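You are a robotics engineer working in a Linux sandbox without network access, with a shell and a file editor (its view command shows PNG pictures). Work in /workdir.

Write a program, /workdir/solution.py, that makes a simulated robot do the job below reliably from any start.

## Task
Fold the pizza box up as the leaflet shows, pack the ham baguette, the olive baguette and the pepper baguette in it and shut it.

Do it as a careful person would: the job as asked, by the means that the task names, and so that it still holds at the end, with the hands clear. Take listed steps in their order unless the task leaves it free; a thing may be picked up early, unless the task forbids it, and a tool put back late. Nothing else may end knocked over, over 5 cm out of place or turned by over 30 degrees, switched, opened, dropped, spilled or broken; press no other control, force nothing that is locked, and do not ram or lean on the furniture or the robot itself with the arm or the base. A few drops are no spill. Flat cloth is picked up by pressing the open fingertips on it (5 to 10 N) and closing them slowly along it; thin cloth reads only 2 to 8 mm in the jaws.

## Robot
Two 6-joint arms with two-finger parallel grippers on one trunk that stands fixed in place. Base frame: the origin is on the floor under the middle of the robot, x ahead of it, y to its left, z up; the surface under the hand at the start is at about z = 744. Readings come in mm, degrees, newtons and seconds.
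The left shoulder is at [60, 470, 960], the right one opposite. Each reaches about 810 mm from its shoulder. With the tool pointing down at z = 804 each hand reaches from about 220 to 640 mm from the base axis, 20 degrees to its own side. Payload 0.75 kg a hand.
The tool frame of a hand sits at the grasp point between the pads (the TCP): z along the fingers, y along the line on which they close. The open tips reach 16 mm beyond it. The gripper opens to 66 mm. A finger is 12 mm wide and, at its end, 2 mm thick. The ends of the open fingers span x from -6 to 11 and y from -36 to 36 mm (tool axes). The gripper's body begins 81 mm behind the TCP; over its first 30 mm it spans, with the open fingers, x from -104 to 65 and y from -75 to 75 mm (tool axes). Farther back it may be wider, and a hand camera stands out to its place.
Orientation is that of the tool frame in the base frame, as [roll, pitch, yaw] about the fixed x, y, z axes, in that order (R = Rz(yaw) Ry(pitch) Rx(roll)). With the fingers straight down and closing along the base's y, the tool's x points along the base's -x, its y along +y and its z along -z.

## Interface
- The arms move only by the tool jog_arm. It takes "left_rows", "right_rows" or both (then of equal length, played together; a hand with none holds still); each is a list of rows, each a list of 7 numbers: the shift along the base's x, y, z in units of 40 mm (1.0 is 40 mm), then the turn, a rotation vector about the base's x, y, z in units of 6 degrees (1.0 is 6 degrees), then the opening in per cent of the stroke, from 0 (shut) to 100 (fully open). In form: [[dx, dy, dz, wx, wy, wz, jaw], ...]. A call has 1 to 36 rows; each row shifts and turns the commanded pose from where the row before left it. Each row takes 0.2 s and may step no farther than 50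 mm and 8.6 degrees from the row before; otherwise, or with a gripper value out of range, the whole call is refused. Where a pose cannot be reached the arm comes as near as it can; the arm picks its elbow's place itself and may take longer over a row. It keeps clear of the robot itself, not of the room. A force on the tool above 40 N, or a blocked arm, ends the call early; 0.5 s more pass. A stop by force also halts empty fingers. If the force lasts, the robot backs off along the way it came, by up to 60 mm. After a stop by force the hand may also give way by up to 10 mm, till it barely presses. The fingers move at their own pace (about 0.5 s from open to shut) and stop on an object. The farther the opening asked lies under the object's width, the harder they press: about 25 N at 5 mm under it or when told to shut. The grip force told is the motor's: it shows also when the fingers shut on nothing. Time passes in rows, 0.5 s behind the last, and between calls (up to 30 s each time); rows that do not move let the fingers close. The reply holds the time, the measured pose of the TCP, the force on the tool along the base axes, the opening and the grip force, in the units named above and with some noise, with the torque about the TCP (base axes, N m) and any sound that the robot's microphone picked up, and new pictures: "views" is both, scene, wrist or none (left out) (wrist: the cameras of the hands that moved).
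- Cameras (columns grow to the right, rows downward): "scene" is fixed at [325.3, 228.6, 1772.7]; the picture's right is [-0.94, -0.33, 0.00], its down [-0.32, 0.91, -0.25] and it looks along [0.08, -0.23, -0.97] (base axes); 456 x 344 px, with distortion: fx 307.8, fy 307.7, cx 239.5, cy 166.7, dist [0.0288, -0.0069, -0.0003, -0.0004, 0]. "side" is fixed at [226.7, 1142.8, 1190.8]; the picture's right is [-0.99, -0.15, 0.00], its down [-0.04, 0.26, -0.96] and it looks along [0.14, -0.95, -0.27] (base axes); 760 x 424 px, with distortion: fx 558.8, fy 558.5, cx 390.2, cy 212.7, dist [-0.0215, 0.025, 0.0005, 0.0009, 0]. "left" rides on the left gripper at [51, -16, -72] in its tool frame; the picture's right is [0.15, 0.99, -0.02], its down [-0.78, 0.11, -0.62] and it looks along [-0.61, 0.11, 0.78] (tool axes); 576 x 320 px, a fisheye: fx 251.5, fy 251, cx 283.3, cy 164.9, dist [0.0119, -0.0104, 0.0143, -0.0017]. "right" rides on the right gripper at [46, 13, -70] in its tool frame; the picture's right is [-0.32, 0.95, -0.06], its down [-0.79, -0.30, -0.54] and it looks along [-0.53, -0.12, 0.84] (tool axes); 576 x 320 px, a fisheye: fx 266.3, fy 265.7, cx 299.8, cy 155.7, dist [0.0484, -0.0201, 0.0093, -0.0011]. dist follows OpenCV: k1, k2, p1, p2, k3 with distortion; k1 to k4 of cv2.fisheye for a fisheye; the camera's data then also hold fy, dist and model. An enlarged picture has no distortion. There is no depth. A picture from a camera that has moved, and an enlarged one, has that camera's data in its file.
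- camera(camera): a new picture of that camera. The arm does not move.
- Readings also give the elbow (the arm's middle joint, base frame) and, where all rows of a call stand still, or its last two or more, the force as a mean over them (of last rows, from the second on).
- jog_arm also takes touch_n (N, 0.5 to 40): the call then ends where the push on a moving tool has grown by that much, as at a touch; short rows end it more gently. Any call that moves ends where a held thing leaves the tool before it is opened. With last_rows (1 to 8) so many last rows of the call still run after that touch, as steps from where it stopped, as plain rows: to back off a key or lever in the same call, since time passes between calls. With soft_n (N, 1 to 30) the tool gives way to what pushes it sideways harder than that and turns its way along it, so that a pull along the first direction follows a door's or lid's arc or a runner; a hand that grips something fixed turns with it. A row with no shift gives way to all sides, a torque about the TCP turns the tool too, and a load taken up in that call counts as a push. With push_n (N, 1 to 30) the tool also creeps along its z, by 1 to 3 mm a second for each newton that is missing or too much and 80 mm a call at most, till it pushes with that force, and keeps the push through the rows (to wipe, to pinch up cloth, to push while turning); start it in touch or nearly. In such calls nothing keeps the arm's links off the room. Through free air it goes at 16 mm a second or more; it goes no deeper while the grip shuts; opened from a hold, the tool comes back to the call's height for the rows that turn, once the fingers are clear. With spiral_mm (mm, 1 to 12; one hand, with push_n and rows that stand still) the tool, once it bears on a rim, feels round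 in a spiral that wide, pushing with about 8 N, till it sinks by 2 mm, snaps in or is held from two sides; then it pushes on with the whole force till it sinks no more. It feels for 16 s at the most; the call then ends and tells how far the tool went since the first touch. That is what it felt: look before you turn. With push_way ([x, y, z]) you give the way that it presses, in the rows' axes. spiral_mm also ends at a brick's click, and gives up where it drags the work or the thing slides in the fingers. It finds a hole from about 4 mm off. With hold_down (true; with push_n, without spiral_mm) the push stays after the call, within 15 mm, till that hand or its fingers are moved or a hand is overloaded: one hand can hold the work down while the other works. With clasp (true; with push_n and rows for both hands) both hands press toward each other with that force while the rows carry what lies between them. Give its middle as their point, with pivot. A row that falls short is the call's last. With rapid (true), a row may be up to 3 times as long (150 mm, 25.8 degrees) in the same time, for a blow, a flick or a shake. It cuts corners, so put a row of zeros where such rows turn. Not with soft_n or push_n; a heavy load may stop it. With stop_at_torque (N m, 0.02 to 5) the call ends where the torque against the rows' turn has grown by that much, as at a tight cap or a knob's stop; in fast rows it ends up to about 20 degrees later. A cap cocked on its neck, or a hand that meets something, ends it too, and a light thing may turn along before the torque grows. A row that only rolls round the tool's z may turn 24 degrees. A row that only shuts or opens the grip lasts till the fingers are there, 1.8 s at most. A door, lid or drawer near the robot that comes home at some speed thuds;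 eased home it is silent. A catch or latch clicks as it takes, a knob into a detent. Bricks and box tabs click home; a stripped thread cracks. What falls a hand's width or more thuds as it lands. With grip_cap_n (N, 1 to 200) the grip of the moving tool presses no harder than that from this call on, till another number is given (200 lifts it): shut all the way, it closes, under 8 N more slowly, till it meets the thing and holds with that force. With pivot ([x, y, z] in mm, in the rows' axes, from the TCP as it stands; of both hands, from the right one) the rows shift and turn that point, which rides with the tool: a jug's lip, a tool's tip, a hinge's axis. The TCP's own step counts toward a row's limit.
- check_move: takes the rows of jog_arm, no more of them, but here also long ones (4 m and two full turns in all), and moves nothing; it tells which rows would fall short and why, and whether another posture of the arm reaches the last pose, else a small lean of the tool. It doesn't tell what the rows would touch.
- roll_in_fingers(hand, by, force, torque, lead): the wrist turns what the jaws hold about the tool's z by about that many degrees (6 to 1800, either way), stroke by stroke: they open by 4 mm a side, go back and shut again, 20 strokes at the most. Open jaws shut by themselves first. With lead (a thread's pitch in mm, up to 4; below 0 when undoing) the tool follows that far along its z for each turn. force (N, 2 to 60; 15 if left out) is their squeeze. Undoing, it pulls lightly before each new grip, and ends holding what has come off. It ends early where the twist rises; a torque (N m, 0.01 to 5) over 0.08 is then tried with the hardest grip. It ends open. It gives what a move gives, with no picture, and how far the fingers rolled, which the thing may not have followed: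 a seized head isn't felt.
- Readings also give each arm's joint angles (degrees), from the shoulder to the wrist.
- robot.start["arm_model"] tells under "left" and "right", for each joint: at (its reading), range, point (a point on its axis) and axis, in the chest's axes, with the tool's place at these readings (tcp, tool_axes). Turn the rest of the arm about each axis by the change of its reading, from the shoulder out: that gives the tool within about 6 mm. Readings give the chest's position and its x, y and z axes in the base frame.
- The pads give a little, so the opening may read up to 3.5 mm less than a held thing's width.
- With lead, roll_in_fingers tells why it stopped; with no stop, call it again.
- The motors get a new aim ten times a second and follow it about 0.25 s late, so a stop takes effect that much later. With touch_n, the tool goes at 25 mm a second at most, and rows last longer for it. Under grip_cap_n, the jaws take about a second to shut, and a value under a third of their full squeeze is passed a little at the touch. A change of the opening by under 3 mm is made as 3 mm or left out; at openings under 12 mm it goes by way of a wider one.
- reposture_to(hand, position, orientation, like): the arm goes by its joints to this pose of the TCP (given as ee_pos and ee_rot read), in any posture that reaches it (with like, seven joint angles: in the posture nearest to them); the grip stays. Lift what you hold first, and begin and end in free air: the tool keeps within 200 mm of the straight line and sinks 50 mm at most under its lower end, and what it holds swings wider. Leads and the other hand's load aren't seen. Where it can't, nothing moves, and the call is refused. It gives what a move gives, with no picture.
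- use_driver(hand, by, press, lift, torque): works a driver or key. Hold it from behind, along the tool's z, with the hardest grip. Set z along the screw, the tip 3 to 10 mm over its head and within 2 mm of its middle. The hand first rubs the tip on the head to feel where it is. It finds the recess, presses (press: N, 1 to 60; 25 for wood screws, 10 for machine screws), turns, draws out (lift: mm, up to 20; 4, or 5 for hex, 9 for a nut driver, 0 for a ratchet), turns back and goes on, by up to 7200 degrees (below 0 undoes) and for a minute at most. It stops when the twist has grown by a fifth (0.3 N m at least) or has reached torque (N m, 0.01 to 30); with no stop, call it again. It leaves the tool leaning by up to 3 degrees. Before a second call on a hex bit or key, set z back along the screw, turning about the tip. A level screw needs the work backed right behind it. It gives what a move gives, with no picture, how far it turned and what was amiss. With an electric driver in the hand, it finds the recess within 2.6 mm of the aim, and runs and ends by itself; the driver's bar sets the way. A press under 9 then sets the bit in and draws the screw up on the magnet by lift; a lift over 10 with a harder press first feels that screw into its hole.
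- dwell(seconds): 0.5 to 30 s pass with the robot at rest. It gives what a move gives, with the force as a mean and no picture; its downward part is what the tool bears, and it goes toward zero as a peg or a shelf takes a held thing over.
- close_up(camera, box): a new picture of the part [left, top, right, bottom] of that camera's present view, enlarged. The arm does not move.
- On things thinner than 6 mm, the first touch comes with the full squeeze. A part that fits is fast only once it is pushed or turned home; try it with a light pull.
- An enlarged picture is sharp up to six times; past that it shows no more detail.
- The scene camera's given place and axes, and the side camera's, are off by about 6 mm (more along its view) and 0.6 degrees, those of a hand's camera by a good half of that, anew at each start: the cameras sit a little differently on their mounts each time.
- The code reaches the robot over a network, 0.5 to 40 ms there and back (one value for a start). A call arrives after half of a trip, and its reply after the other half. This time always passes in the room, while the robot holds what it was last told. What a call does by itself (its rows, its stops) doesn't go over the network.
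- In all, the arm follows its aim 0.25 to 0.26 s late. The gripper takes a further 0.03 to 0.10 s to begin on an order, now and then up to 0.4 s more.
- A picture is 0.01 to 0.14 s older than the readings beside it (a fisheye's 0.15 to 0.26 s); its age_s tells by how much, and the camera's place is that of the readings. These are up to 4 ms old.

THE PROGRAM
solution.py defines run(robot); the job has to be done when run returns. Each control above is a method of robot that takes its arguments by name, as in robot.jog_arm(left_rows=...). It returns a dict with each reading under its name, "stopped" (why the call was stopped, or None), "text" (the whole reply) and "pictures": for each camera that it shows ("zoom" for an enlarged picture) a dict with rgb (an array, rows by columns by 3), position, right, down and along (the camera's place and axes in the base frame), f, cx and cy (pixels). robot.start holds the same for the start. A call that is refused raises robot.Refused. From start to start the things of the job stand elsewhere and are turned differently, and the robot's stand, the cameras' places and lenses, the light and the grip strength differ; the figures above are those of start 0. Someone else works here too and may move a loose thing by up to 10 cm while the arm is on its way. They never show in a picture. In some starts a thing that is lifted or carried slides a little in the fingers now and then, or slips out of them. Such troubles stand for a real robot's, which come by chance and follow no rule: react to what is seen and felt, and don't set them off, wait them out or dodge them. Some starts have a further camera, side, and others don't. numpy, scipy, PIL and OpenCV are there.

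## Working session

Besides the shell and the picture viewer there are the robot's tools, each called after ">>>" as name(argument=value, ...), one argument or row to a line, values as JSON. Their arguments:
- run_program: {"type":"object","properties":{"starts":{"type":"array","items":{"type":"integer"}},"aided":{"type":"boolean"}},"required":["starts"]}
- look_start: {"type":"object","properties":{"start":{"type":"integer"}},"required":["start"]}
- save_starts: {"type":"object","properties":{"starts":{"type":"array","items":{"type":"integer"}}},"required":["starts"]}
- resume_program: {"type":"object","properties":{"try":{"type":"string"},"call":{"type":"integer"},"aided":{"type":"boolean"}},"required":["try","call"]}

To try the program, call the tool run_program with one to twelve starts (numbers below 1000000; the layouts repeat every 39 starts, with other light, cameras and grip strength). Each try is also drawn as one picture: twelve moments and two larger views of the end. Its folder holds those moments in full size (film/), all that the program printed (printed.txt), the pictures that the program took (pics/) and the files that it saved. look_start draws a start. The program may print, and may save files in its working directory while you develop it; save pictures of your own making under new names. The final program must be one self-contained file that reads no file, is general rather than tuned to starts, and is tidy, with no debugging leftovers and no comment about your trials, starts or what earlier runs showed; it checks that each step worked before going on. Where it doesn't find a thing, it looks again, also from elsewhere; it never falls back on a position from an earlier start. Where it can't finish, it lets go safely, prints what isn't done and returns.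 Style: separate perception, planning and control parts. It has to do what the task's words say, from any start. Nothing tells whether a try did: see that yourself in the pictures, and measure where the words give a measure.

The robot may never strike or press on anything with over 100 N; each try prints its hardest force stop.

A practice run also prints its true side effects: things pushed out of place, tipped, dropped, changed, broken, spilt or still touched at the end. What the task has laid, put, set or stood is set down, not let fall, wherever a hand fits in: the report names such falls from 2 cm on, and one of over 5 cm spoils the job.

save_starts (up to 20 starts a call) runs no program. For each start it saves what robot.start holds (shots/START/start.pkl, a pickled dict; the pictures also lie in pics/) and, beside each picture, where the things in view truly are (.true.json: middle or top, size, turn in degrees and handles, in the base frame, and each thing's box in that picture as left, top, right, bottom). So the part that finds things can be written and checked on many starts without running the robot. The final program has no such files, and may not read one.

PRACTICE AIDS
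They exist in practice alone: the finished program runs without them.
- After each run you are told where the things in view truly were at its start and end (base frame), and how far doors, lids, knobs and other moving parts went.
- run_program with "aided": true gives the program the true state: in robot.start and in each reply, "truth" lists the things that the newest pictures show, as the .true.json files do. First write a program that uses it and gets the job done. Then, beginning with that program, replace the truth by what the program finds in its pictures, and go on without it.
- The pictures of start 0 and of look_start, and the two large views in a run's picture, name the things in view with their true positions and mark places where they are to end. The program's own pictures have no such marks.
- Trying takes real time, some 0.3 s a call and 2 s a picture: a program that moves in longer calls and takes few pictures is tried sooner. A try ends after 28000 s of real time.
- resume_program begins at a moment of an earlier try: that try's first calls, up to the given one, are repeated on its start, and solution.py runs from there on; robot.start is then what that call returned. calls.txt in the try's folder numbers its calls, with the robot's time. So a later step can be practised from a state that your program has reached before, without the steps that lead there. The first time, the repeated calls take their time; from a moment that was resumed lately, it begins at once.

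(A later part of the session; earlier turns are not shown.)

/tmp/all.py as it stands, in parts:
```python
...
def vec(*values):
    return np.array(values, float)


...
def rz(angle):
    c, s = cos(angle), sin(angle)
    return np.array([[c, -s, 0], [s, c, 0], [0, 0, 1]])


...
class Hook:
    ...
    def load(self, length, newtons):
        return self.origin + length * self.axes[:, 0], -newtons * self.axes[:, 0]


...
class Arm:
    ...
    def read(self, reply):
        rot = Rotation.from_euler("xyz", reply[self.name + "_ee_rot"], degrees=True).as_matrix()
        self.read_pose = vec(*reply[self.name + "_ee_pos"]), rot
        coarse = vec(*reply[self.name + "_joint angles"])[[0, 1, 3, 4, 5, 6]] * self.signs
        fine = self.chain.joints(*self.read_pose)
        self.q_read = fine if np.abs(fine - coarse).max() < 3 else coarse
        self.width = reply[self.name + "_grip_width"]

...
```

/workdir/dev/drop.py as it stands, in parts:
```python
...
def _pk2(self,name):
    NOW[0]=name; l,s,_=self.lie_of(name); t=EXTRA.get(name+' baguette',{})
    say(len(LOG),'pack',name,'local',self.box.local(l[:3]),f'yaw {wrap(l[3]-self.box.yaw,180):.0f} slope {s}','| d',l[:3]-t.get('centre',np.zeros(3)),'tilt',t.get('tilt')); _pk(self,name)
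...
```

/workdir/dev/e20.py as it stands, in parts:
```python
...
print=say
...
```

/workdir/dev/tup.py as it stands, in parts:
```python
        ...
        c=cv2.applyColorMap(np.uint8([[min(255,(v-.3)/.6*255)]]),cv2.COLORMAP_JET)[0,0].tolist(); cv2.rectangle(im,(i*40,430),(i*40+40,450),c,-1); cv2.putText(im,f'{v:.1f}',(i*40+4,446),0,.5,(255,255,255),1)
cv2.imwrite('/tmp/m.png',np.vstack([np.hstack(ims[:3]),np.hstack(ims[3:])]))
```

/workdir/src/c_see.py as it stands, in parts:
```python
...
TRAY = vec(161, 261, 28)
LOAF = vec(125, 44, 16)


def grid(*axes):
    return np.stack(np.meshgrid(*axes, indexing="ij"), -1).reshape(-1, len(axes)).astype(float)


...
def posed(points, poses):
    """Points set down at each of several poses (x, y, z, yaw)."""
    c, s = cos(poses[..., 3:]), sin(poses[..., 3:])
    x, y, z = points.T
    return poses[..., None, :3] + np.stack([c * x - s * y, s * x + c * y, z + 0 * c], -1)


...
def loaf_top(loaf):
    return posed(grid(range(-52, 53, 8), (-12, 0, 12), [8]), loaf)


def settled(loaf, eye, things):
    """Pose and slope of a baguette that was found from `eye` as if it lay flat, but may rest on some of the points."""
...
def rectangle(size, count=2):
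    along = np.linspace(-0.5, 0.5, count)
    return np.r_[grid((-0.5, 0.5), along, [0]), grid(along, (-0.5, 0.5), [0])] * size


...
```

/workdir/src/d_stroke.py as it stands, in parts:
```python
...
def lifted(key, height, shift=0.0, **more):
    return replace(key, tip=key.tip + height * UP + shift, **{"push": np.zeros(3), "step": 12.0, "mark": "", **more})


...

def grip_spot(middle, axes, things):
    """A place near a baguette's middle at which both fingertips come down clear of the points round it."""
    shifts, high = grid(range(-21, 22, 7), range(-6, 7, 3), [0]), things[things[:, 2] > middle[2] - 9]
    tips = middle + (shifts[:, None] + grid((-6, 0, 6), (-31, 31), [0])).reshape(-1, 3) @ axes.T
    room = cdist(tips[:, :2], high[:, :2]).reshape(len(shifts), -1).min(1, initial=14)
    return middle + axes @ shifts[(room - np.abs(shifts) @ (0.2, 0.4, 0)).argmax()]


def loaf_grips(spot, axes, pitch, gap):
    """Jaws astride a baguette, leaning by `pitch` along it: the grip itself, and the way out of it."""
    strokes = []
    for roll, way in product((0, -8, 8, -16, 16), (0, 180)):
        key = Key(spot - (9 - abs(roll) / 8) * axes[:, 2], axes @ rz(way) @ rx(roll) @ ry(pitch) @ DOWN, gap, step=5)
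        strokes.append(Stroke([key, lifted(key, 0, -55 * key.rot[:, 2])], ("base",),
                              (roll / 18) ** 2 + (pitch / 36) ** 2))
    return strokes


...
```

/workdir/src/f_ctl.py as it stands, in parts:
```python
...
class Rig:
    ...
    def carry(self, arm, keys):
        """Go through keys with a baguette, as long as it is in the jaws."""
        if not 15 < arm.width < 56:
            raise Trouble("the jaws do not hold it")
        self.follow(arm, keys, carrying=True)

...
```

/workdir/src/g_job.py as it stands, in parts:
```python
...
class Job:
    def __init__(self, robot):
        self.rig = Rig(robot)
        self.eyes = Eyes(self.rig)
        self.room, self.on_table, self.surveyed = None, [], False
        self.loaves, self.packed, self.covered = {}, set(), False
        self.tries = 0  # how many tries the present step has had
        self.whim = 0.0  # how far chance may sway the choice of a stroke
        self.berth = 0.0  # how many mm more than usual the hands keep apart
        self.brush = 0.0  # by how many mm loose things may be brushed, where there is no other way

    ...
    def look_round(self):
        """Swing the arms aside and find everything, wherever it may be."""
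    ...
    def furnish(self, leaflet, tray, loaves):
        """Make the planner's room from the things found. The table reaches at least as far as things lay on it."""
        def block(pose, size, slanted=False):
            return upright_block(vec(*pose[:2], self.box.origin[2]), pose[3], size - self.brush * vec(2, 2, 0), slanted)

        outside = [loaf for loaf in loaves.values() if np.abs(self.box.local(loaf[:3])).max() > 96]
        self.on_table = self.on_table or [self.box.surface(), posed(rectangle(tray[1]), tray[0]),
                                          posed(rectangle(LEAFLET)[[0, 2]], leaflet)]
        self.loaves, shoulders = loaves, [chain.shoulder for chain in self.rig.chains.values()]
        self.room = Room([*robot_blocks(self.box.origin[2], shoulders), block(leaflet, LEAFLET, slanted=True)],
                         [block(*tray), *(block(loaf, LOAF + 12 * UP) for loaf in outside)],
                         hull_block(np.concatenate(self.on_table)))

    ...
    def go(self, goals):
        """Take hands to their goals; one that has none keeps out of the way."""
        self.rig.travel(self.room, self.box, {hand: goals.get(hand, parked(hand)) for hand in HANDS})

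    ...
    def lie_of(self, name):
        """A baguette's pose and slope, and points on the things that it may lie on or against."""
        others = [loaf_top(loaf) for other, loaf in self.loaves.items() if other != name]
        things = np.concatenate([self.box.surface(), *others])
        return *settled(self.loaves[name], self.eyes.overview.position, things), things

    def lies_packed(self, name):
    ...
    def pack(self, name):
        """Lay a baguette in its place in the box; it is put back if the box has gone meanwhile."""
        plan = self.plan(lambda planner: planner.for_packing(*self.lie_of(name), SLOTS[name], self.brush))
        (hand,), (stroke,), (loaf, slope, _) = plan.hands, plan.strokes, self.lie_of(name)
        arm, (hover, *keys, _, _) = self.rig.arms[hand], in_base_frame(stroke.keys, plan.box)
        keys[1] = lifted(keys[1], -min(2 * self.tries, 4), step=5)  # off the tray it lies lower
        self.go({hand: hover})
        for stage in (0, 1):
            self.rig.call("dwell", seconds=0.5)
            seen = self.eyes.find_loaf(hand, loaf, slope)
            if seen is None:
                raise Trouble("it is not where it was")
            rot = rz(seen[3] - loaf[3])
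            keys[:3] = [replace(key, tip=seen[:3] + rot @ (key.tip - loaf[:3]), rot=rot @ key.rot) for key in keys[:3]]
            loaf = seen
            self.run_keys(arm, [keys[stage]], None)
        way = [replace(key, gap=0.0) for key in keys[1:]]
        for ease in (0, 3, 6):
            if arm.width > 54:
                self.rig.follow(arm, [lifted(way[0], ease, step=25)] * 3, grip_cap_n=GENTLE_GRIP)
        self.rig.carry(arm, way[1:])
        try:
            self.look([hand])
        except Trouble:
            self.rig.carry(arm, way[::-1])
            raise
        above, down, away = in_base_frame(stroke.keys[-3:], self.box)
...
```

```bash
cd /workdir; for d in runs/072_start{235,257,260}; do echo "### $d"; sed -n '/packing the ham/,$p' $d/out.txt | grep -v " end t\| see \| room \| loaf \|^ plan\|over t\|  fold" | sed 's/Trouble in packing the/T/; s/ baguette//' | cut -c1-150 | uniq | tail -24; done; for d in runs/072_start{242,251,263}; do echo "### $d"; grep -i "Trouble" $d/out.txt | grep -v dropped | cut -c1-190; done; grep -h "pack .*" runs/072*/out.txt | awk -F'[][]' '{split($2,a," "); if(a[3]>20) print}' | cut -c1-110
```

```text
### runs/072_start235
== 461 packing the ham
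461 pack ham local [ 74.  312.1  15.6] yaw 14 slope 0 | d [-0.5  1.9 -0.3] tilt 0
472 DROP ham [ 55.5 219.1  68.2]
T ham: dropped
479 pack ham local [ 51.2 215.1  16. ] yaw 10 slope 0 | d [-1.2  0.5  4.1] tilt 0
== 512 packing the olive
512 pack olive local [ 78.6 313.7  16. ] yaw 13 slope 0 | d [0.2 1.2 0.1] tilt 0
523 DROP olive [ 18.9 -53.9  69. ]
T olive: dropped
== 530 packing the pepper
530 pack pepper local [100.1 392.6  16. ] yaw 12 slope 0 | d [0.5 0.2 0.1] tilt 0
541 DROP pepper [29.8 22.8 69. ]
T pepper: dropped
548 pack pepper local [28.2 65.  16. ] yaw -5 slope 0 | d [-0.5  1.5  1.1] tilt 180
566 pack pepper local [29.5 65.1 16. ] yaw -1 slope 0 | d [-1.   2.   1.1] tilt 180
588 pack pepper local [31.6 62.2 16. ] yaw -2 slope 0 | d [0.9 2.1 1.1] tilt 180
T pepper: it is not where it was
610 pack pepper local [29.4 66.1 16. ] yaw -1 slope 0 | d [-0.6  2.   1.1] tilt 180
628 pack pepper local [20.5 64.8 16. ] yaw -2 slope 0 | d [0.1 2.6 1.1] tilt 180
T pepper: it is not where it was
650 pack pepper local [19.2 65.8 16. ] yaw -1 slope 0 | d [-1.1  2.2  1.1] tilt 180
668 pack pepper local [18.7 65.9 16. ] yaw -0 slope 0 | d [0.4 2.2 1.1] tilt 180
Not done: packing the pepper, shutting the box (it does not come right).
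### runs/072_start257
== 446 packing the ham
446 pack ham local [-123.4  417.7   15.6] yaw 61 slope 0 | d [-8.8 -2.2 -2.1] tilt 0
472 DROP ham [-39.1 131.   69.5]
T ham: dropped
479 pack ham local [-45.9 132.2  16. ] yaw 11 slope 0 | d [-8.6 -3.1  2.3] tilt 0
T ham: the jaws do not hold it
499 pack ham local [-45.5 133.   16. ] yaw 8 slope 0 | d [-8.2 -3.   2.3] tilt 0
T ham: the jaws do not hold it
519 pack ham local [-45.3 136.4  16. ] yaw 7 slope 0 | d [-7.9 -2.6  2.3] tilt 0
  # 529 ['stopped in row 3 (left hand): the held thing left the tool; the commanded pose is now the measured one']
T ham: stopped in row 3 (left hand): the held thing left the tool; the commanded pose is now the measured one
536 pack ham local [-44.4 136.5  16. ] yaw 5 slope 0 | d [-8.1 -3.6  2.3] tilt 0
T ham: the jaws do not hold it
556 pack ham local [-44.1 139.9  16. ] yaw 3 slope 0 | d [-7.8 -3.2  2.3] tilt 0
  # 566 ['stopped in row 4 (left hand): the held thing left the tool; the commanded pose is now the measured one']
T ham: stopped in row 4 (left hand): the held thing left the tool; the commanded pose is now the measured one
573 pack ham local [-43.3 136.4  16. ] yaw 2 slope 0 | d [-8.  -3.6  2.3] tilt 0
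  # 580 ['stopped in row 13 (left hand): the force on the tool passed its limit at 54 N (the readings are from after the stop); the commanded pose is 
T ham: stopped in row 13 (left hand): the force on the tool passed its limit at 54 N (the readings are from after the stop); the commanded pose is now
587 pack ham local [-44.1 135.3  16. ] yaw -0 slope 0 | d [-7.8 -3.8  2.3] tilt 0
  # 594 ['stopped in row 13 (left hand): the force on the tool passed its limit at 50 N (the readings are from after the stop); the commanded pose is 
T ham: stopped in row 13 (left hand): the force on the tool passed its limit at 50 N (the readings are from after the stop); the commanded pose is now
Not done: packing the ham, packing the olive baguette, packing the pepper baguette, shutting the box (it does not come right).
### runs/072_start260
T ham: dropped
== 484 packing the olive
484 pack olive local [ 62.9 325.4  16. ] yaw 6 slope 0 | d [ 4.  -3.5  0.9] tilt 0
T olive: the left hand cannot reach [ 304. -102.  813.]
499 pack olive local [ 65.2 326.1  16. ] yaw 6 slope 0 | d [ 4.2 -3.8  0.9] tilt 0
== 517 packing the pepper
517 pack pepper local [ 14.9 165.4  16. ] yaw 8 slope 0 | d [ 2.1 -3.4  0.9] tilt 0
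528 DROP pepper [ 13.  151.3  69.1]
T pepper: dropped
535 pack pepper local [  8.3 160.9  16. ] yaw -13 slope 0 | d [ 2.4 -3.9  0.9] tilt 0
T pepper: the right hand is held up
553 pack pepper local [ 12. 165.  16.] yaw -12 slope 0 | d [ 2.1 -3.8  0.9] tilt 0
T pepper: the jaws do not hold it
572 pack pepper local [ 14.9 168.9  16. ] yaw -13 slope 0 | d [ 2.1 -4.   0.9] tilt 0
T pepper: the jaws do not hold it
591 pack pepper local [ 16.7 169.7  16. ] yaw -13 slope 0 | d [ 2.  -3.2  0.9] tilt 0
T pepper: the jaws do not hold it
610 pack pepper local [ 17.8 170.9  16. ] yaw -13 slope 0 | d [ 2.1 -3.1  0.9] tilt 0
T pepper: the jaws do not hold it
630 pack pepper local [ 20.1 174.7  16. ] yaw -13 slope 0 | d [ 2.4 -3.4  0.9] tilt 0
T pepper: the jaws do not hold it
650 pack pepper local [ 20.8 176.2  16. ] yaw -13 slope 0 | d [ 2.1 -3.9  0.9] tilt 0
T pepper: the jaws do not hold it
Not done: packing the pepper, shutting the box (it does not come right).
### runs/072_start242
Trouble in raising the front wall: stopped in row 5 (right hand): the force on the tool passed its limit at 40 N (the readings are from after the stop); the commanded pose is now the measure
Trouble in packing the pepper baguette: the right hand is held up
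Trouble in packing the pepper baguette: the right hand is held up
Trouble in packing the pepper baguette: stopped in row 4 (right hand): the held thing left the tool; the commanded pose is now the measured one
Trouble in packing the pepper baguette: stopped in row 4 (right hand): the held thing left the tool; the commanded pose is now the measured one
### runs/072_start251
Trouble in raising the back wall: stopped in row 6 (right hand): the force on the tool passed its limit at 45 N (the readings are from after the stop); the commanded pose is now the measured
### runs/072_start263
Trouble in raising the front wall: stopped in row 5 (right hand): the force on the tool passed its limit at 40 N (the readings are from after the stop); the commanded pose is now the measure
Trouble in packing the olive baguette: the left hand cannot reach [326. -97. 811.]
441 pack ham local [51.6 26.6 43.5] yaw -12 slope 27 | d [-1.3 -0.5  3.4] tilt 28
542 pack olive local [ 15.3 -51.5  36.8] yaw -4 slope 0 | d [9.1 4.6 4.4] tilt 0
627 pack olive local [  9.2 -54.5  36.8] yaw 31 slope 0 | d [-6.9 -3.3  1.4] tilt 0
```

```bash
cd /workdir && sed -n '/DROP pepper/,$p' runs/072_start235/out.txt | grep " end t\| loaf \| plan .*P=1 " | cut -c1-90 | head -22; echo; sed -n '/DROP pepper/,$p' runs/072_start260/out.txt | grep " end t\| loaf \| plan .*P=1 " | cut -c1-90 | head -24; echo;  sed -n '/DROP ham/,$p' runs/072_start257/out.txt | grep " end t\| loaf \| plan .*P=1 " | cut -c1-90 | head -30; python3 - <<'E'
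import glob,cv2,numpy as np
ims=[]
for s,h in ((235,'*t'),(260,'right'),(257,'left')):
    fs=sorted(glob.glob(f'runs/072_start{s}/pics/*_{h}.png'))
    for f in (fs[-1],sorted(glob.glob(f'runs/072_start{s}/pics/*_zoom.png'))[-1]):
        im=cv2.imread(f); im=cv2.resize(im,(600,int(600*im.shape[0]/im.shape[1]))); im=cv2.copyMakeBorder(im[:450],0,max(0,450-im.shape[0]),0,0,0); cv2.putText(im,f[14:],(5,20),0,.6,(0,0,255),2); ims.append(im)
cv2.imwrite('/tmp/m.png',np.vstack([np.hstack(ims[::2])[:340],np.hstack(ims[1::2])]))
E
```

```text
 plan for_packing P=1 0.5s 3.1 [333.   3.] 7 left sc1.0
551 loaf [ 0.4  0.   0.  -0.9]
554 loaf [0. 0. 0. 0.]
556 end t932 box=331,-1,6 wt=82 | -0 -1 -1 w52 g4 p0
557 end t935 box=308,-16,11 t23 bw=32 | -1 1 -1 w53 g1 p0
561 end t940 box=294,-46,9 iw=97 | 1 -2 5 w57 g6 p0
 plan for_packing P=1 0.3s 3.2 [295. -45.] 10 left sc1.1
573 loaf [-0.4 -1.5  0.  -1.4]
576 loaf [-0.4  0.   0.   0. ]
578 end t984 box=295,-46,9 | -3 2 3 w52 g3 p0
579 end t988 box=280,-61,10 t22 wt=84 bw=30 | 8 2 0 w50 g5 p0
583 end t993 box=271,-92,3 t2 | 9 -5 11 w56 g6 p0
 plan for_packing P=1 0.4s None
 plan for_packing P=1 0.2s 1.6 [296. -43.] 3 left sc0.8
606 loaf None
 plan for_packing P=1 0.2s 2.6 [296. -43.] 3 left sc1.1
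613 loaf [ 0.  -1.9  0.   0. ]
616 loaf [ 0.4  0.4  0.  -0.5]
618 end t1063 box=296,-47,2 | -2 -1 3 w51 g3 p0
619 end t1067 box=277,-60,7 iw=95 | 2 1 -0 w53 g1 p0
623 end t1071 box=272,-86,2 bw=28 | 2 -3 6 w56 g6 p0
 plan for_packing P=1 0.2s 5.1 [272. -84.] 2 right sc1.6

 plan for_packing P=1 0.3s 4.4 [291. -79.] -1 right sc1.2
542 loaf [ 3.4 -1.1  0.   0.5]
545 loaf [-1.1  0.   0.   0.5]
 plan for_packing P=1 0.2s 2.8 [291. -79.] -1 right sc1.2
556 loaf [ 3.4 -1.5  0.   0. ]
559 loaf [-0.8  0.4  0.   0. ]
561 end t989  | 0 3 3 w44 g4 p0
562 end t993  | -1 1 -2 w0 g23 p0
 plan for_packing P=1 0.2s 2.4 [291. -79.] -1 right sc1.2
575 loaf [ 3.4 -1.5  0.   0.5]
578 loaf [-1.1  0.4  0.   0. ]
580 end t1024  | 1 1 3 w44 g4 p0
581 end t1027  | 0 0 0 w0 g0 p0
 plan for_packing P=1 0.2s 2.6 [291. -79.] -1 right sc1.2
594 loaf [ 3.4 -1.1  0.   0.5]
597 loaf [-0.8  0.   0.   0. ]
599 end t1059  | 2 2 4 w44 g3 p0
600 end t1062  | 0 -1 -2 w1 g0 p0
 plan for_packing P=1 0.2s 2.8 [291. -79.] -1 right sc1.1
613 loaf [ 1.9 -1.1  0.   0.5]
616 loaf [-0.4  0.4  0.   0. ]
618 end t1093  | 2 3 3 w59 g3 p0
619 end t1095  | 3 2 0 w44 g5 p0
620 end t1098  | 1 0 -2 w0 g1 p0

 plan for_packing P=1 1.4s 2.6 [316.  -4.] 1 left sc1.1
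482 loaf [ 2.6 -0.8  0.  -0.5]
485 loaf [-0.4  0.8  0.   0. ]
487 end t822 box=323,0,0 | 1 2 4 w60 g4 p0
488 end t823  | 1 -1 3 w44 g1 p0
489 end t827 bw=35 | 0 1 1 w0 g14 p0
 plan for_packing P=1 1.1s 2.2 [315.  -4.] 1 left sc1.1
502 loaf [ 2.6 -0.4  0.  -0.9]
505 loaf [0.8 0.8 0.  0. ]
507 end t858  | -1 1 6 w60 g3 p0
508 end t859  | -1 -1 4 w49 g0 p0
509 end t863  | -1 1 2 w0 g12 p0
 plan for_packing P=1 0.7s 1.6 [316.  -4.] 0 left sc1.1
522 loaf [ 2.2 -0.4  0.  -0.5]
525 loaf [0.4 0.4 0.  0. ]
527 end t893  | -0 0 6 w60 g4 p0
528 end t895  | 1 -3 5 w43 g2 p0
 plan for_packing P=1 1.0s 1.5 [316.  -4.] 1 left sc1.1
539 loaf [ 2.2 -0.4  0.   0. ]
542 loaf [ 0.4  0.4  0.  -0.5]
544 end t924  | -2 1 6 w61 g3 p0
545 end t925  | -1 -1 5 w46 g1 p0
546 end t929  | -0 1 1 w0 g4 p0
 plan for_packing P=1 1.0s 1.6 [316.  -4.] 1 left sc1.1
559 loaf [ 2.6 -0.8  0.  -0.5]
562 loaf [-0.4  0.8  0.   0. ]
564 end t959  | -0 1 5 w60 g4 p0
565 end t961  | -0 -3 5 w43 g2 p0
 plan for_packing P=1 0.9s 1.7 [316.  -4.] 1 left sc1.1
576 loaf [ 5.6  1.9  0.  -0.5]
```

View /tmp/m.png

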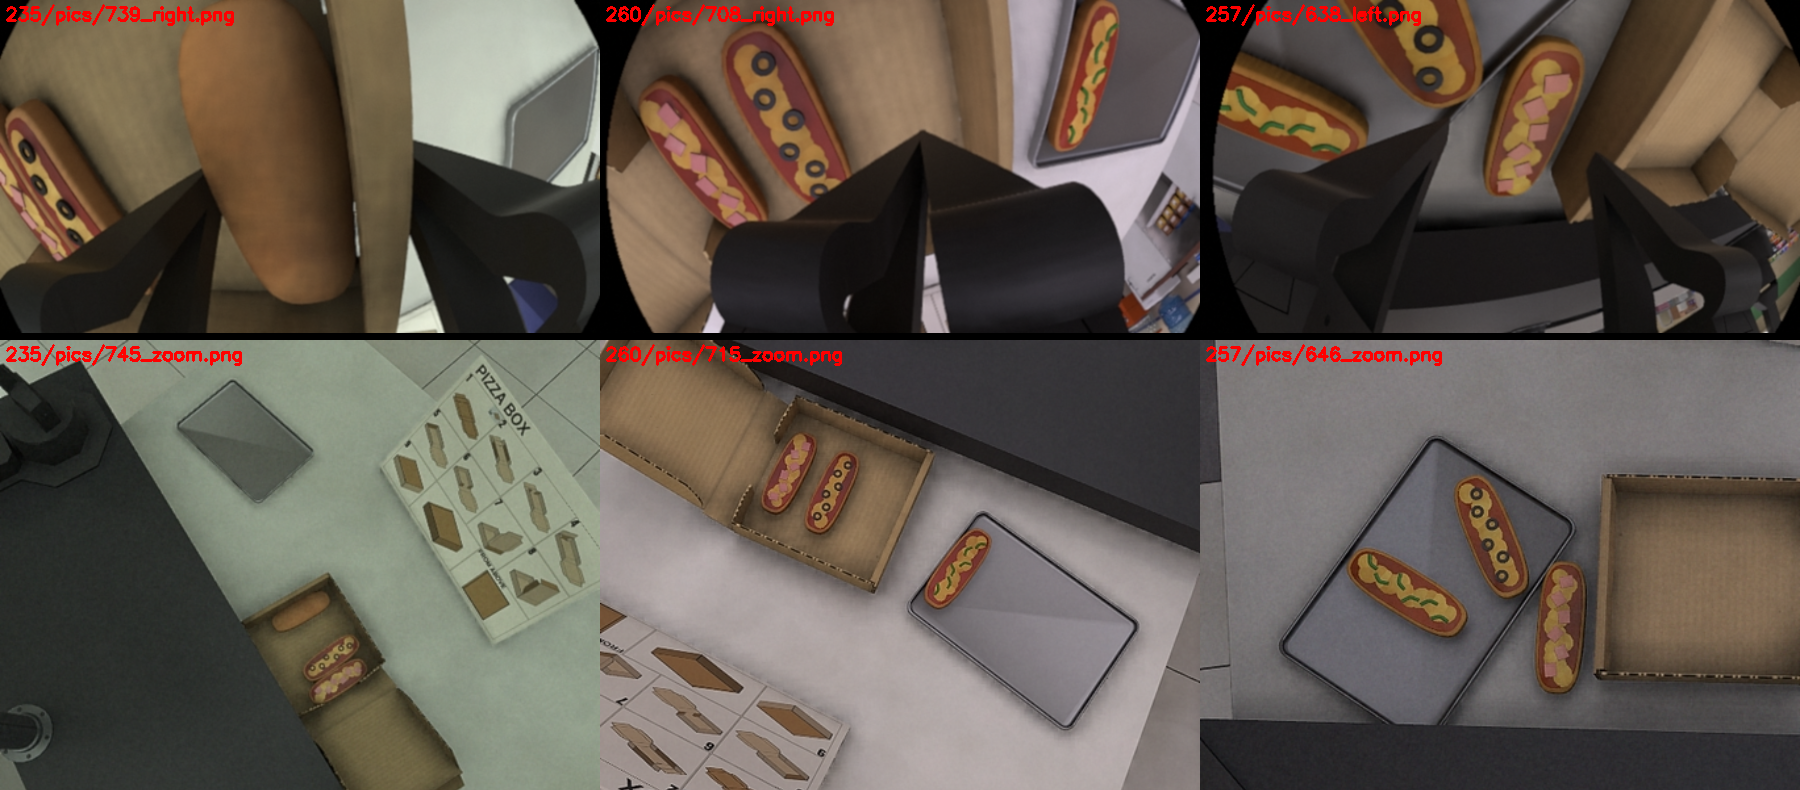

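```bash
cd /workdir && ./py - <<'E'
import pickle,glob,numpy as np
for s in (260,257):
    L=pickle.load(open(f'runs/072_start{s}/log.pkl','rb')); e=L[-1]['extra']
    for n in ('baking tray','ham baguette','pepper baguette','pizza box'): print(s,n,{k:v for k,v in e[n].items() if k in('centre','size','foot_top_z')})
import re,collections
W=collections.Counter()
for f in glob.glob('runs/06[56]_*/out.txt')+glob.glob('runs/07[12]_*/out.txt'):
    t=open(f).read().split('packing the ham')[1:] 
    if not t: continue
    ls=''.join(t).split('\n')
    for i,l in enumerate(ls):
        if ' loaf [' in l and ' end t' in ls[i+1]:
            j=i+1
            while ' end t' in ls[j+1]: j+=1
            W[tuple(int(re.search(r' w(\d+) g',x)[1]) for x in ls[i+1:j+1])]+=1
print(sorted(W.items()))
E
grep -n "def surface" -A8 src/b_box.py; grep -n "^def panel_points\|^POINTS\|^SURFACE" -A6 src/b_box.py
```

```text
260 baking tray {'centre': [336.0, 200.0, 751.0], 'size': [164.0, 241.0, 11.0], 'foot_top_z': [745.0, 757.0]}
260 ham baguette {'centre': [285.0, -139.0, 758.0], 'size': [115.0, 41.0, 19.0], 'foot_top_z': [748.0, 768.0]}
260 pepper baguette {'centre': [313.0, 105.0, 759.0], 'size': [115.0, 41.0, 19.0], 'foot_top_z': [750.0, 769.0]}
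260 pizza box {'centre': [290.0, -75.0, 747.0], 'size': [183.0, 193.0, 3.0], 'foot_top_z': [745.0, 748.0]}
257 baking tray {'centre': [314.0, 260.0, 756.0], 'size': [173.0, 254.0, 12.0], 'foot_top_z': [750.0, 762.0]}
257 ham baguette {'centre': [278.0, 133.0, 760.0], 'size': [125.0, 44.0, 20.0], 'foot_top_z': [750.0, 770.0]}
257 pepper baguette {'centre': [306.0, 279.0, 764.0], 'size': [125.0, 44.0, 20.0], 'foot_top_z': [754.0, 774.0]}
257 pizza box {'centre': [323.0, 0.0, 751.0], 'size': [183.0, 193.0, 3.0], 'foot_top_z': [750.0, 753.0]}
[((21,), 1), ((22,), 1), ((24, 19), 1), ((34, 0), 1), ((38,), 1), ((39,), 1), ((39, 39), 5), ((40,), 1), ((40, 39), 2), ((40, 40), 21), ((41,), 1), ((41, 40), 2), ((41, 41), 20), ((42, 41), 1), ((42, 42), 17), ((43,), 1), ((43, 41), 1), ((43, 42), 1), ((43, 43), 17), ((44,), 4), ((44, 0), 2), ((44, 1), 1), ((44, 43), 1), ((44, 44), 37), ((45,), 4), ((45, 43), 1), ((45, 44), 4), ((45, 45), 24), ((45, 46), 1), ((46,), 2), ((46, 0), 7), ((46, 1), 2), ((46, 45), 3), ((46, 46), 23), ((47, 47), 1), ((48, 10), 2), ((48, 11), 1), ((48, 44), 1), ((49, 0), 1), ((49, 44), 1), ((51, 52), 2), ((51, 53), 1), ((52, 50), 1), ((52, 53), 1), ((54, 45, 44), 1), ((55, 55, 55, 48), 1), ((59, 44, 0), 1), ((59, 47, 0), 1), ((60, 43), 2), ((60, 44, 0), 1), ((60, 49, 0), 1), ((60, 49, 2), 1), ((61, 46, 0), 1)]
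93:    def surface(self):
94-        return np.concatenate([self.place(name, points) for name, points in SURFACES.items()])
95-
96-    def standing(self):
97-        return [wall for wall in ("far", "near", "front") if self.folds[wall] > 65]
98-
99-    def at_origin(self):
100-        return Box(np.zeros(3), 0, self.folds)
101-
50:SURFACES = {name: np.concatenate([outline, outline_points(outline, 10)[0],
51-                                  outline_points((outline + outline.mean(0)) / 2, 30)[0]])
52-            for name, (_, _, _, outline) in PANELS.items()}
53-
54-
55-class Box:
56-    """Where the box stands (the table's point under its middle) and how far each crease is folded."""
```

```bash
cd /workdir && python3 - <<'E'
def sub(f,a,b):
    s=open(f).read(); assert s.count(a)==1,(f,a,s.count(a)); open(f,'w').write(s.replace(a,b))
s=open('src/d_stroke.py').read()
i=s.index('def grip_spot'); j=s.index('def loaf_grips')
s=s[:i]+'''def grip_spot(middle, axes, things):
    """A place near a baguette's middle at which the jaws come down and close with none of the points between them."""
    def merit(shift):
        x, y, z = ((things - middle) @ axes - shift).T
        return np.abs(y)[(np.abs(x) < 10) & (z > -9)].min(initial=39) - np.abs(shift) @ (0.3, 0.4, 1.2)

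    return middle + axes @ max(grid(range(-14, 15, 7), range(-6, 7, 3), (0, 6)), key=merit)


'''+s[j:]
open('src/d_stroke.py','w').write(s)
sub('src/c_see.py','(-12, 0, 12), [8]','(-18, 0, 18), [8]')
f='src/g_job.py'
sub(f,'''        keys[1] = lifted(keys[1], -min(2 * self.tries, 4), step=5)  # off the tray it lies lower
''','')
sub(f,'if arm.width > 54:','if arm.width > WIDEST_LOAF:')
sub('src/f_ctl.py','15 < arm.width < 56','15 < arm.width <= WIDEST_LOAF')
sub('src/c_see.py','LOAF = vec(125, 44, 16)\n','LOAF = vec(125, 44, 16)\nWIDEST_LOAF = 50.0\n')
sub(f,'''        self.room, self.on_table, self.surveyed = None, [], False
''','''        self.room, self.tray_rim, self.on_table, self.surveyed = None, None, [], False
''')
sub(f,'''        self.loaves, shoulders = loaves,''','''        self.tray_rim = posed(rectangle(tray[1] - 4, 28), tray[0])
        self.loaves, shoulders = loaves,''')
sub(f,'''        return *settled(self.loaves[name], self.eyes.overview.position, things), things
''','''        return *settled(self.loaves[name], self.eyes.overview.position, things), np.r_[things, self.tray_rim]
''')
E
grep -h " room " runs/072*/out.txt | awk '{print $5,$6}' | awk -F'[ ,]' '{printf "%s,%s,%s/%s  ",$1,$2,$3,$4; if(NR%9==0) print ""}' | awk 'NR%2==0' | head -14; for r in 242 251 263; do grep -B4 "passed its limit" runs/072_start$r/out.txt | head -5 | cut -c1-170; done; cat dev/stop.py; grep -n "def front_strokes" -B1 -A42 src/d_stroke.py
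```

```text
-2,-3,0/171  -2,-3,0/171  -1,-3,0/171  -2,-2,0/171  -2,-2,0/171  -1,-2,-0/171  -1,-2,-0/171  -2,-2,0/171  -2,-2,-0/171  
-6,-5,-0/171  -6,-5,-1/171  -6,-3,-0/171  -5,-2,-0/171  -5,-1,-0/171  -3,5,-0/171  -9,-16,0/171  -4,-0,-0/171  -4,-0,-0/171  
1,-5,-0/158  1,-5,-0/158  1,-6,0/158  1,-5,-0/158  2,-4,-0/151  1,-4,-0/151  1,-3,-0/151  2,-4,1/151  1,-3,1/151  
1,8,1/164  1,8,1/164  0,8,1/164  0,9,1/164  -0,8,1/164  -0,8,1/164  -0,8,1/164  -0,8,1/164  -0,8,1/164  
-14,-8,0/158  -1,-6,-1/158  -1,-6,-1/158  2,-8,-1/158  3,-6,-1/151  3,-6,-1/151  2,-6,-1/158  3,-6,-1/151  3,-6,-1/158  
2,1,0/158  4,0,0/158  4,1,0/151  5,0,0/151  5,0,0/151  4,0,0/151  5,0,0/151  3,0,0/151  4,0,0/151  
-6,-4,-1/177  -6,-4,-1/177  -7,-2,-1/177  -8,-3,-0/177  -8,-3,-0/177  -8,-3,-0/177  -8,-3,-0/177  -7,-3,-0/177  -7,-3,-0/177  
-4,-6,-1/158  -2,-7,-1/158  -2,-7,-1/158  -1,-7,-1/158  -1,-7,-1/158  -1,-8,-1/158  -1,-7,-1/158  -1,-7,-1/158  18,-103,45/158  
-11,-4,0/177  -12,-5,1/177  -11,-4,0/177  -12,-5,0/177  -12,-4,1/177  -12,-4,1/177  -11,-5,1/177  -11,-5,1/177  -11,-4,-0/177  
6,-3,-1/171  6,-3,-0/171  6,-4,-0/171  6,-4,-0/171  7,-4,-0/171  6,-3,0/171  6,-3,0/171  6,-3,-1/171  7,-4,-1/171  
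14,3,-1/171  14,3,-1/171  13,3,-1/171  13,3,-1/171  13,3,-1/171  13,4,-1/171  12,4,-1/171  13,4,-1/171  13,4,-1/171  
0,0,0/158  0,2,1/151  0,0,0/158  1,1,1/151  1,1,1/151  1,2,1/151  0,1,1/158  1,3,1/151  1,3,0/151  
207 see True s144/149 r71/72 d 5 6 -1 0 
214 see True s204/211 r84/84 d 5 5 -1 1 far:84/89
 plan front P=1 0.5s 0.5 [ 343. -189.] 4 left sc0.3 [-16. 171.] hold [  0. -66.] [0.1 0.7]
219 see True s218/241 l53/58 r57/62 d 5 5 -1 1 
  # 221 ['stopped in row 5 (right hand): the force on the tool passed its limit at 40 N (the readings are from after the stop); the commanded pose is now the measured one
321 see True s201/203 r100/100 d -7 -4 -2 -1 
328 see True s120/121 r93/93 d -8 -3 -2 -0 
 plan back P=1 0.4s 2.0 [301. -13.] 6 right sc0.0 [   1. -341.] hold [ 0. 33.] [0. 0.]
333 see True s156/157 l96/96 r60/60 d -8 -3 -2 -0 
  # 339 ['stopped in row 6 (right hand): the force on the tool passed its limit at 45 N (the readings are from after the stop); the commanded pose is now the measured one
171 see True s141/145 r60/61 d -4 -1 -2 -1 
178 see True s197/200 r61/63 d -5 -1 -2 -1 
 plan front P=1 0.7s 0.5 [ 358. -204.] 8 left sc0.0 [-16. 172.] hold [-25. -66.] [0. 0.]
183 see True s190/192 l71/77 r88/92 d -5 -1 -2 -1 
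  # 185 ['stopped in row 5 (right hand): the force on the tool passed its limit at 40 N (the readings are from after the stop); the commanded pose is now the measured one
exec(open('/workdir/dev/rec.py').read())
import sys
np.set_printoptions(precision=0,suppress=True,linewidth=200)
for a in sys.argv[1:]:
    run,n,h=a.split(':'); n=int(n); h={'l':'left','r':'right'}[h]; box,room,L=state(run,n-1); print(a,'box',box.origin,round(box.yaw))
    for i in range(n-4,n):
        r=L[i]; s=r['st'][h]
        if r['name']=='jog_arm': print(' ',i+1,len(r['kw'].get(h+'_rows',[])),'q',s['q'],'tip',box.local(s['pose'][0]),'aim',box.local(s['aim'][0]),'z',(s['pose'][1][:,2]@box.rot*100),'push',s['push'],'F',np.array(r[h+'_contact_force']),'w',r[h+'_grip_width'])
164-
165:def front_strokes(box, _):
166-    """Catch the far edge of the front wall's strip and raise it."""
167-    strokes = []
168-    for along, way, slope in product((-15, 15), (1, -1), (20, 14, 8)):
169-        hook = Hook(box, "front", along, way)
170-        keys = hook.catch(100, slope, 13)
171-        for length, angle, depth, push in ((99.5, 10, 4, (10, 1.5)), (98, 25, 6, (8, 2)), (98, 45, 13, (4, 2)),
172-                                           (99, 68, 17, (2, 0)), (100, 92, 17, (2, 0)), (100, 72, 14, (0, 0)),
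173-                                           (101, 50, 10, (0, 0)), (108, 45, 0, (0, 0))):
174-            keys.append(hook.under_edge(length, angle, depth, slope, ROLL, push=push, step=3 + angle / 15))
175-        keys.append(lifted(keys[-1], 30, folds={"front": 38, "rim": 6, "inner": 6}))
176-        strokes.append(Stroke(keys, FRONT, (20 - slope) / 20, hook.load(100, 13)))
177-    return both_ways_round(strokes)
178-
179-
180-def roll_strokes(box, _):
181-    """Roll rim and inner wall over the ears with one finger, the other behind the wall; squeeze the tabs home.
182-
183-    Where both are creased already, the finger behind just shoves the wall upright.
184-    """
185-    rest = vec(*(box.folds[name] for name in FRONT[:3]))
186-    upright = np.maximum(rest, (90, 20, 8))
187-    strokes = []
188-    for along, slope, roll in product((-15, 15), (36, 28, 20), (-24, -12, 0, 12, 24)):
189-        def axes(tilt):
190-            return astride(vec(0, -cos(tilt), sin(tilt)), vec(0, -sin(tilt), -cos(tilt)), roll)
191-
192-        def on_inner(angles, lever, room, force, tilt=slope, **more):
193-            folds, rot = dict(zip(FRONT, angles)), axes(tilt)
194-            state = box.folded(folds)
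195-            spot = state.place("inner", PANELS["inner"][1] + vec(along, lever, 0))
196-            normal = state.frame("inner")[0][:, 2]
197-            corners = np.maximum(finger_points(0, (0, 18)), vec(-99, 0, -99)) @ rot.T
198-            tip = spot - (CARD / 2 + (corners @ normal).max()) * normal
199-            gap = min((PANELS["front"][1][1] + CARD / 2 + room - tip[1]) / cos(tilt), STROKE)
200-            if tilt:
201-                gap = np.clip((tip[2] - 16) / sin(tilt), 0, gap)
202-            return Key(tip - gap / 2 * rot[:, 1], rot, gap, folds, force * normal, 5, **more)
203-
204-        def behind(front, room, force):
205-            tip = box.folded({"front": front}).crease("rim")[0] + vec(along, CARD / 2 + room, -13)
206-            return Key(tip + STROKE / 2 * axes(slope)[:, 1], axes(slope), STROKE, {"front": front},
207-                       vec(0, -force, 0), 5)
```

```bash
cd /workdir && ./py dev/stop.py 072_start242:221:r 072_start263:185:r 072_start251:339:r 2>&1 | cut -c1-220; grep -n "def back_strokes" -A22 src/d_stroke.py; cat > dev/pressf.py <<'E'
import pickle,glob,numpy as np
np.set_printoptions(precision=0,suppress=True,linewidth=200)
for d in sorted(glob.glob('/workdir/runs/07[12]_*')):
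    L=pickle.load(open(d+'/log.pkl','rb')); o=[]
    for i,r in enumerate(L):
        if r['name']=='jog_arm':
            for h in('left','right'):
                f=np.linalg.norm(r[h+'_contact_force'])
                if f>35: o.append(f"{i+1}{h[0]}:{f:.0f}/{np.linalg.norm(r['st'][h]['push']):.0f}")
    print(d[-3:],*o[:14])
E
./py dev/pressf.py
```

```text
072_start242:221:r box [ 343. -189.  730.] 4
  221 5 q [  14.   31.  131.   84.   41. -153.] tip [  0. -66.  10.] aim [ -0. -66.   3.] z [  5.  67. -74.] push [ 0.  0. -6.] F [0. 0. 0.] w 65.9
072_start263:185:r box [ 358. -204.  742.] 8
  185 5 q [ 35.  24. 122.   1.  34. -19.] tip [-26. -66.   5.] aim [-25. -66.   3.] z [  -0.    0. -100.] push [ 0.  0. -6.] F [1. 1. 3.] w 65.5
072_start251:339:r box [301. -13. 744.] 6
  336 0 q [  9.  10. 137.  37.  34. -16.] tip [   0. -339.   49.] aim [   1. -340.   52.] z [  7.  34. -94.] push [0. 0. 0.] F [2. 0. 5.] w 63.9
  337 8 q [  9.  17. 138.  46.  28. -26.] tip [  -0. -342.   12.] aim [   1. -341.   11.] z [  7.  34. -94.] push [ 0.  0. -5.] F [-6. -3. 26.] w 64.4
  338 3 q [ 10.  17. 137.  47.  27. -27.] tip [   6. -337.   15.] aim [   1. -335.   12.] z [  9.  34. -94.] push [-1. 11. -3.] F [  3. -10.  -1.] w 66.0
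  339 6 q [  9.  17. 137.  45.  28. -24.] tip [   1. -342.   13.] aim [   1. -335.    9.] z [  7.  33. -94.] push [-1. 11. -3.] F [-4. -2.  7.] w 65.8
240:def back_strokes(box, _):
241-    """Catch the lid's flap, grip it, and pull back wall and lid upright."""
242-    strokes = []
243-    for along, way, slope in product((-35, 0, 35), (1, -1), (20, 12)):
244-        hook = Hook(box, "back", along, way)
245-        keys = hook.catch(269, slope, 11)
246-        for length, angle, depth, tilt, roll, push in ((269, 3, 4, 34, ROLL, 6), (268, 10, 12, 50, 12, 2),
247-                                                       (267, 22, 27, 60, 0, 0)):
248-            keys.append(hook.under_edge(length, angle, depth, tilt, roll, push=(push, 0), step=3 + angle / 3,
249-                                        mark="halt"))
250-        keys.append(on_flap(box, along, 14, 12, 3, step=5, mark="grip"))
251-        keys += [on_flap(box, along, back, lid, 0, pull, step=20, mark="halt")
252-                 for back, lid, pull in ((36, 6, 6), (54, 3, 7), (72, 2, 8), (91, 6, 8))]
253-        keys[-1].mark = "set"
254-        keys += [on_flap(box, along, back, lid, 0, step=24) for back, lid in ((72, 5), (53, 1))]
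255-        keys.append(replace(keys[-1], gap=STROKE, step=8))
256-        keys.append(lifted(keys[-1], 0, -50 * keys[-1].rot[:, 2]))
257-        strokes.append(Stroke(keys, LID, (20 - slope) / 20, hook.load(269, 11)))
258-    return both_ways_round(strokes)
259-
260-
261-def wing_strokes(box, wing):
262-    """Grip a wing from the flap's end and turn it in."""
232 110l:37/18
236
238
240
243
246
249
252 122l:37/18
255 298r:39/11
258 119r:35/18
261
264
235
237
239 468l:35/22
242 235r:35/6
245
248
251 62l:36/28 491l:35/22
254
257 468l:35/0
260
263
271 111l:37/18
```

```bash
cd /workdir && cat dev/rec.py | head -20; grep -n "def upright_block" -A10 src/b_box.py src/e_plan.py; cat > dev/tspot.py <<'E'
exec(open('/workdir/dev/rec.py').read())
import collections
C=collections.Counter()
for d in sorted(glob.glob('/workdir/runs/06[56]_*')+glob.glob('/workdir/runs/07[12]_*')):
    L=pickle.load(open(d+'/log.pkl','rb')); t=open(d+'/out.txt').read()
    for n,name in re.findall(r'== (\d+) packing the (\w+)',t):
        s=pickle.loads(L[int(n)]['job']); loaves=s['rest']['loaves']; loaf=loaves[name]; ex=L[int(n)]['extra']
        b=[b for b in s['room'] if len(b['offsets'])==5][1]; o=b['offsets']; N=b['normals']
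        sizes=sorted(o[i]+o[j] for i in range(5) for j in range(i) if N[i]@N[j]<-.99)
        rim=posed(rectangle(vec(*sizes,0)-4,28),s['tray']); things=np.concatenate([rim,*[loaf_top(l) for k,l in loaves.items() if k!=name]])
        sh=tuple(((grip_spot(loaf[:3],rz(loaf[3]),things)-loaf[:3])@rz(loaf[3])).round().astype(int).tolist()); C[sh]+=1
        if any(sh):
            T,B=ex['baking tray'],ex[name+' baguette']; r=(posed(rectangle(vec(*T['size'])-4,99),vec(*T['centre'],T['yaw']))-B['centre'])@rz(B['yaw'])
            print(d[-3:],name,sh,'true rim',np.abs(r[np.abs(r[:,0])<10,1]).min().round(),np.round(sizes),T['size'])
print(C)
E
./py dev/tspot.py
```

```text
exec(open('/workdir/dev/load.py').read())
def records(run):
    d=glob.glob(f'/workdir/runs/{run}')[0]; f=open(d+'/views.pkl','rb'); st=d.split('start')[1].split('_')[0]
    s=pickle.load(open(sorted(glob.glob(f'/workdir/runs/*start{st}/start.pkl'))[-1],'rb')); ch={h:Arm(h,s).chain for h in HANDS}; out=[]
    while 1:
        try: out.append(dict(pickle.load(f),chains=ch))
        except EOFError: return out
def setup(r):
    T=Tracker(r['chains'],np.zeros(4)); T.mean,T.cov=r['mean'].copy(),r['cov'].copy(); T.locked=r.get('locked',{}); V=[]
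    for cam,raw,col,mount,q in r['views']:
        data=dict(raw,rgb=cv2.imdecode(raw['rgb'],1)); v=View(cam,Picture(data,*col),mount,q); v.rgb=data['rgb']; T.place_camera(v); V.append(v)
    return T,V
def draw(T,v,k=1,text=''):
    T.place_camera(v); im=big(v.rgb,k); c=Contour(T.box,v.picture.position); u=v.picture.project(c.points)
    dots(im,u[c.against_table],(255,0,0),k); dots(im,u[~c.against_table],(0,0,255),k); cv2.putText(im,text,(4,16),0,.55,(0,255,255),1); return im
def state(run,n):
    L=pickle.load(open(glob.glob(f'/workdir/runs/{run}')[0]+'/log.pkl','rb')); s=pickle.loads(L[n]['job']); T=Tracker(None,np.zeros(4)); T.mean=s['tr'][0]; bl=[]
    for d in s['room']: b=Block.__new__(Block); vars(b).update(d); bl.append(b)
    k=[b.loose for b in bl].index(True); return T.box,Room([*robot_blocks(T.box.origin[2],[c.shoulder for c in CH.values()]),bl[k]],bl[k+1:-1],bl[-1]),L
CH={h:Chain([60,470 if h=='left' else -470,960]) for h in HANDS}
src/b_box.py:114:def upright_block(centre, yaw, size, slanted=False):
src/b_box.py-115-    """A block standing on `centre`; a slanted one slopes down to its own -y edge."""
src/b_box.py-116-    normals = np.r_[np.eye(3), -np.eye(3)[:2]]
src/b_box.py-117-    points = normals * size * vec(0.5, 0.5, 1)
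src/b_box.py-118-    if slanted:
src/b_box.py-119-        normals[4] = 0, -size[2], size[1]
src/b_box.py-120-    return Block(normals @ rz(yaw).T, centre + points @ rz(yaw).T, loose=True)
src/b_box.py-121-
src/b_box.py-122-
src/b_box.py-123-def hull_block(points):
src/b_box.py-124-    """The upright prism round points."""
163 olive (0, -6, 0) true rim 33.0 [151. 266.] [151.0, 270.0, 11.0]
163 pepper (0, 3, 0) true rim 39.0 [151. 266.] [151.0, 270.0, 11.0]
166 pepper (0, 3, 0) true rim 38.0 [158. 256.] [153.0, 251.0, 12.0]
167 olive (0, 6, 0) true rim 32.0 [158. 277.] [156.0, 276.0, 11.0]
167 pepper (0, -6, 0) true rim 35.0 [158. 277.] [156.0, 276.0, 11.0]
169 olive (0, -6, 0) true rim 34.0 [177. 266.] [173.0, 270.0, 11.0]
215 olive (0, 6, 0) true rim 37.0 [164. 245.] [154.0, 245.0, 11.0]
221 pepper (0, 3, 0) true rim 34.0 [171. 245.] [164.0, 241.0, 11.0]
223 ham (0, 0, 6) true rim 29.0 [158. 245.] [158.0, 243.0, 11.0]
227 olive (0, 6, 0) true rim 36.0 [177. 277.] [173.0, 278.0, 12.0]
228 olive (0, 3, 0) true rim 44.0 [164. 245.] [167.0, 241.0, 11.0]
229 ham (0, 3, 0) true rim 36.0 [164. 245.] [166.0, 240.0, 10.0]
232 pepper (0, 6, 0) true rim 33.0 [158. 245.] [153.0, 245.0, 10.0]
240 pepper (0, -6, 0) true rim 30.0 [164. 256.] [161.0, 253.0, 11.0]
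249 ham (0, 6, 0) true rim 39.0 [177. 235.] [170.0, 240.0, 11.0]
255 ham (0, 6, 0) true rim 39.0 [151. 266.] [151.0, 271.0, 11.0]
239 olive (0, -3, 0) true rim 39.0 [151. 266.] [152.0, 265.0, 12.0]
245 olive (0, 6, 0) true rim 34.0 [158. 277.] [156.0, 276.0, 11.0]
245 pepper (0, -6, 0) true rim 35.0 [158. 277.] [156.0, 276.0, 11.0]
260 pepper (0, 3, 0) true rim 33.0 [171. 245.] [164.0, 241.0, 11.0]
263 pepper (0, 0, 6) true rim 59.0 [171. 245.] [170.0, 276.0, 11.0]
271 pepper (0, 6, 0) true rim 33.0 [151. 245.] [153.0, 245.0, 10.0]
Counter({(0, 0, 0): 117, (0, 6, 0): 8, (0, 3, 0): 6, (0, -6, 0): 5, (0, 0, 6): 2, (0, -3, 0): 1})
```

```bash
cd /workdir && python3 - <<'E'
def sub(f,a,b):
    s=open(f).read(); assert s.count(a)==1,(f,a,s.count(a)); open(f,'w').write(s.replace(a,b))
sub('src/d_stroke.py','(0.3, 0.4, 1.2)','(0.3, 0.4, 0)')
sub('src/d_stroke.py','min(initial=39)','min(initial=38)')
sub('src/d_stroke.py','range(-6, 7, 3), (0, 6))','range(-6, 7, 3), [0])')
sub('src/g_job.py','''        self.go({hand: hover})
''','''        if self.tries % 3 == 2:
            keys[1] = lifted(keys[1], 5, step=5)  # above the tray's rim, which may have come between the jaws
        self.go({hand: hover})
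''')
E
cat > dev/relook.py <<'E'
_st0=Job.steps
def _st1(self): self.look_round(); return _st0(self)
Job.steps=_st1
DROP=()
UNTIL='shutting'
E
RES=072_start260:535 ./mk dev/e20.py dev/drop.py dev/relook.py
```

```text
(no output)
```

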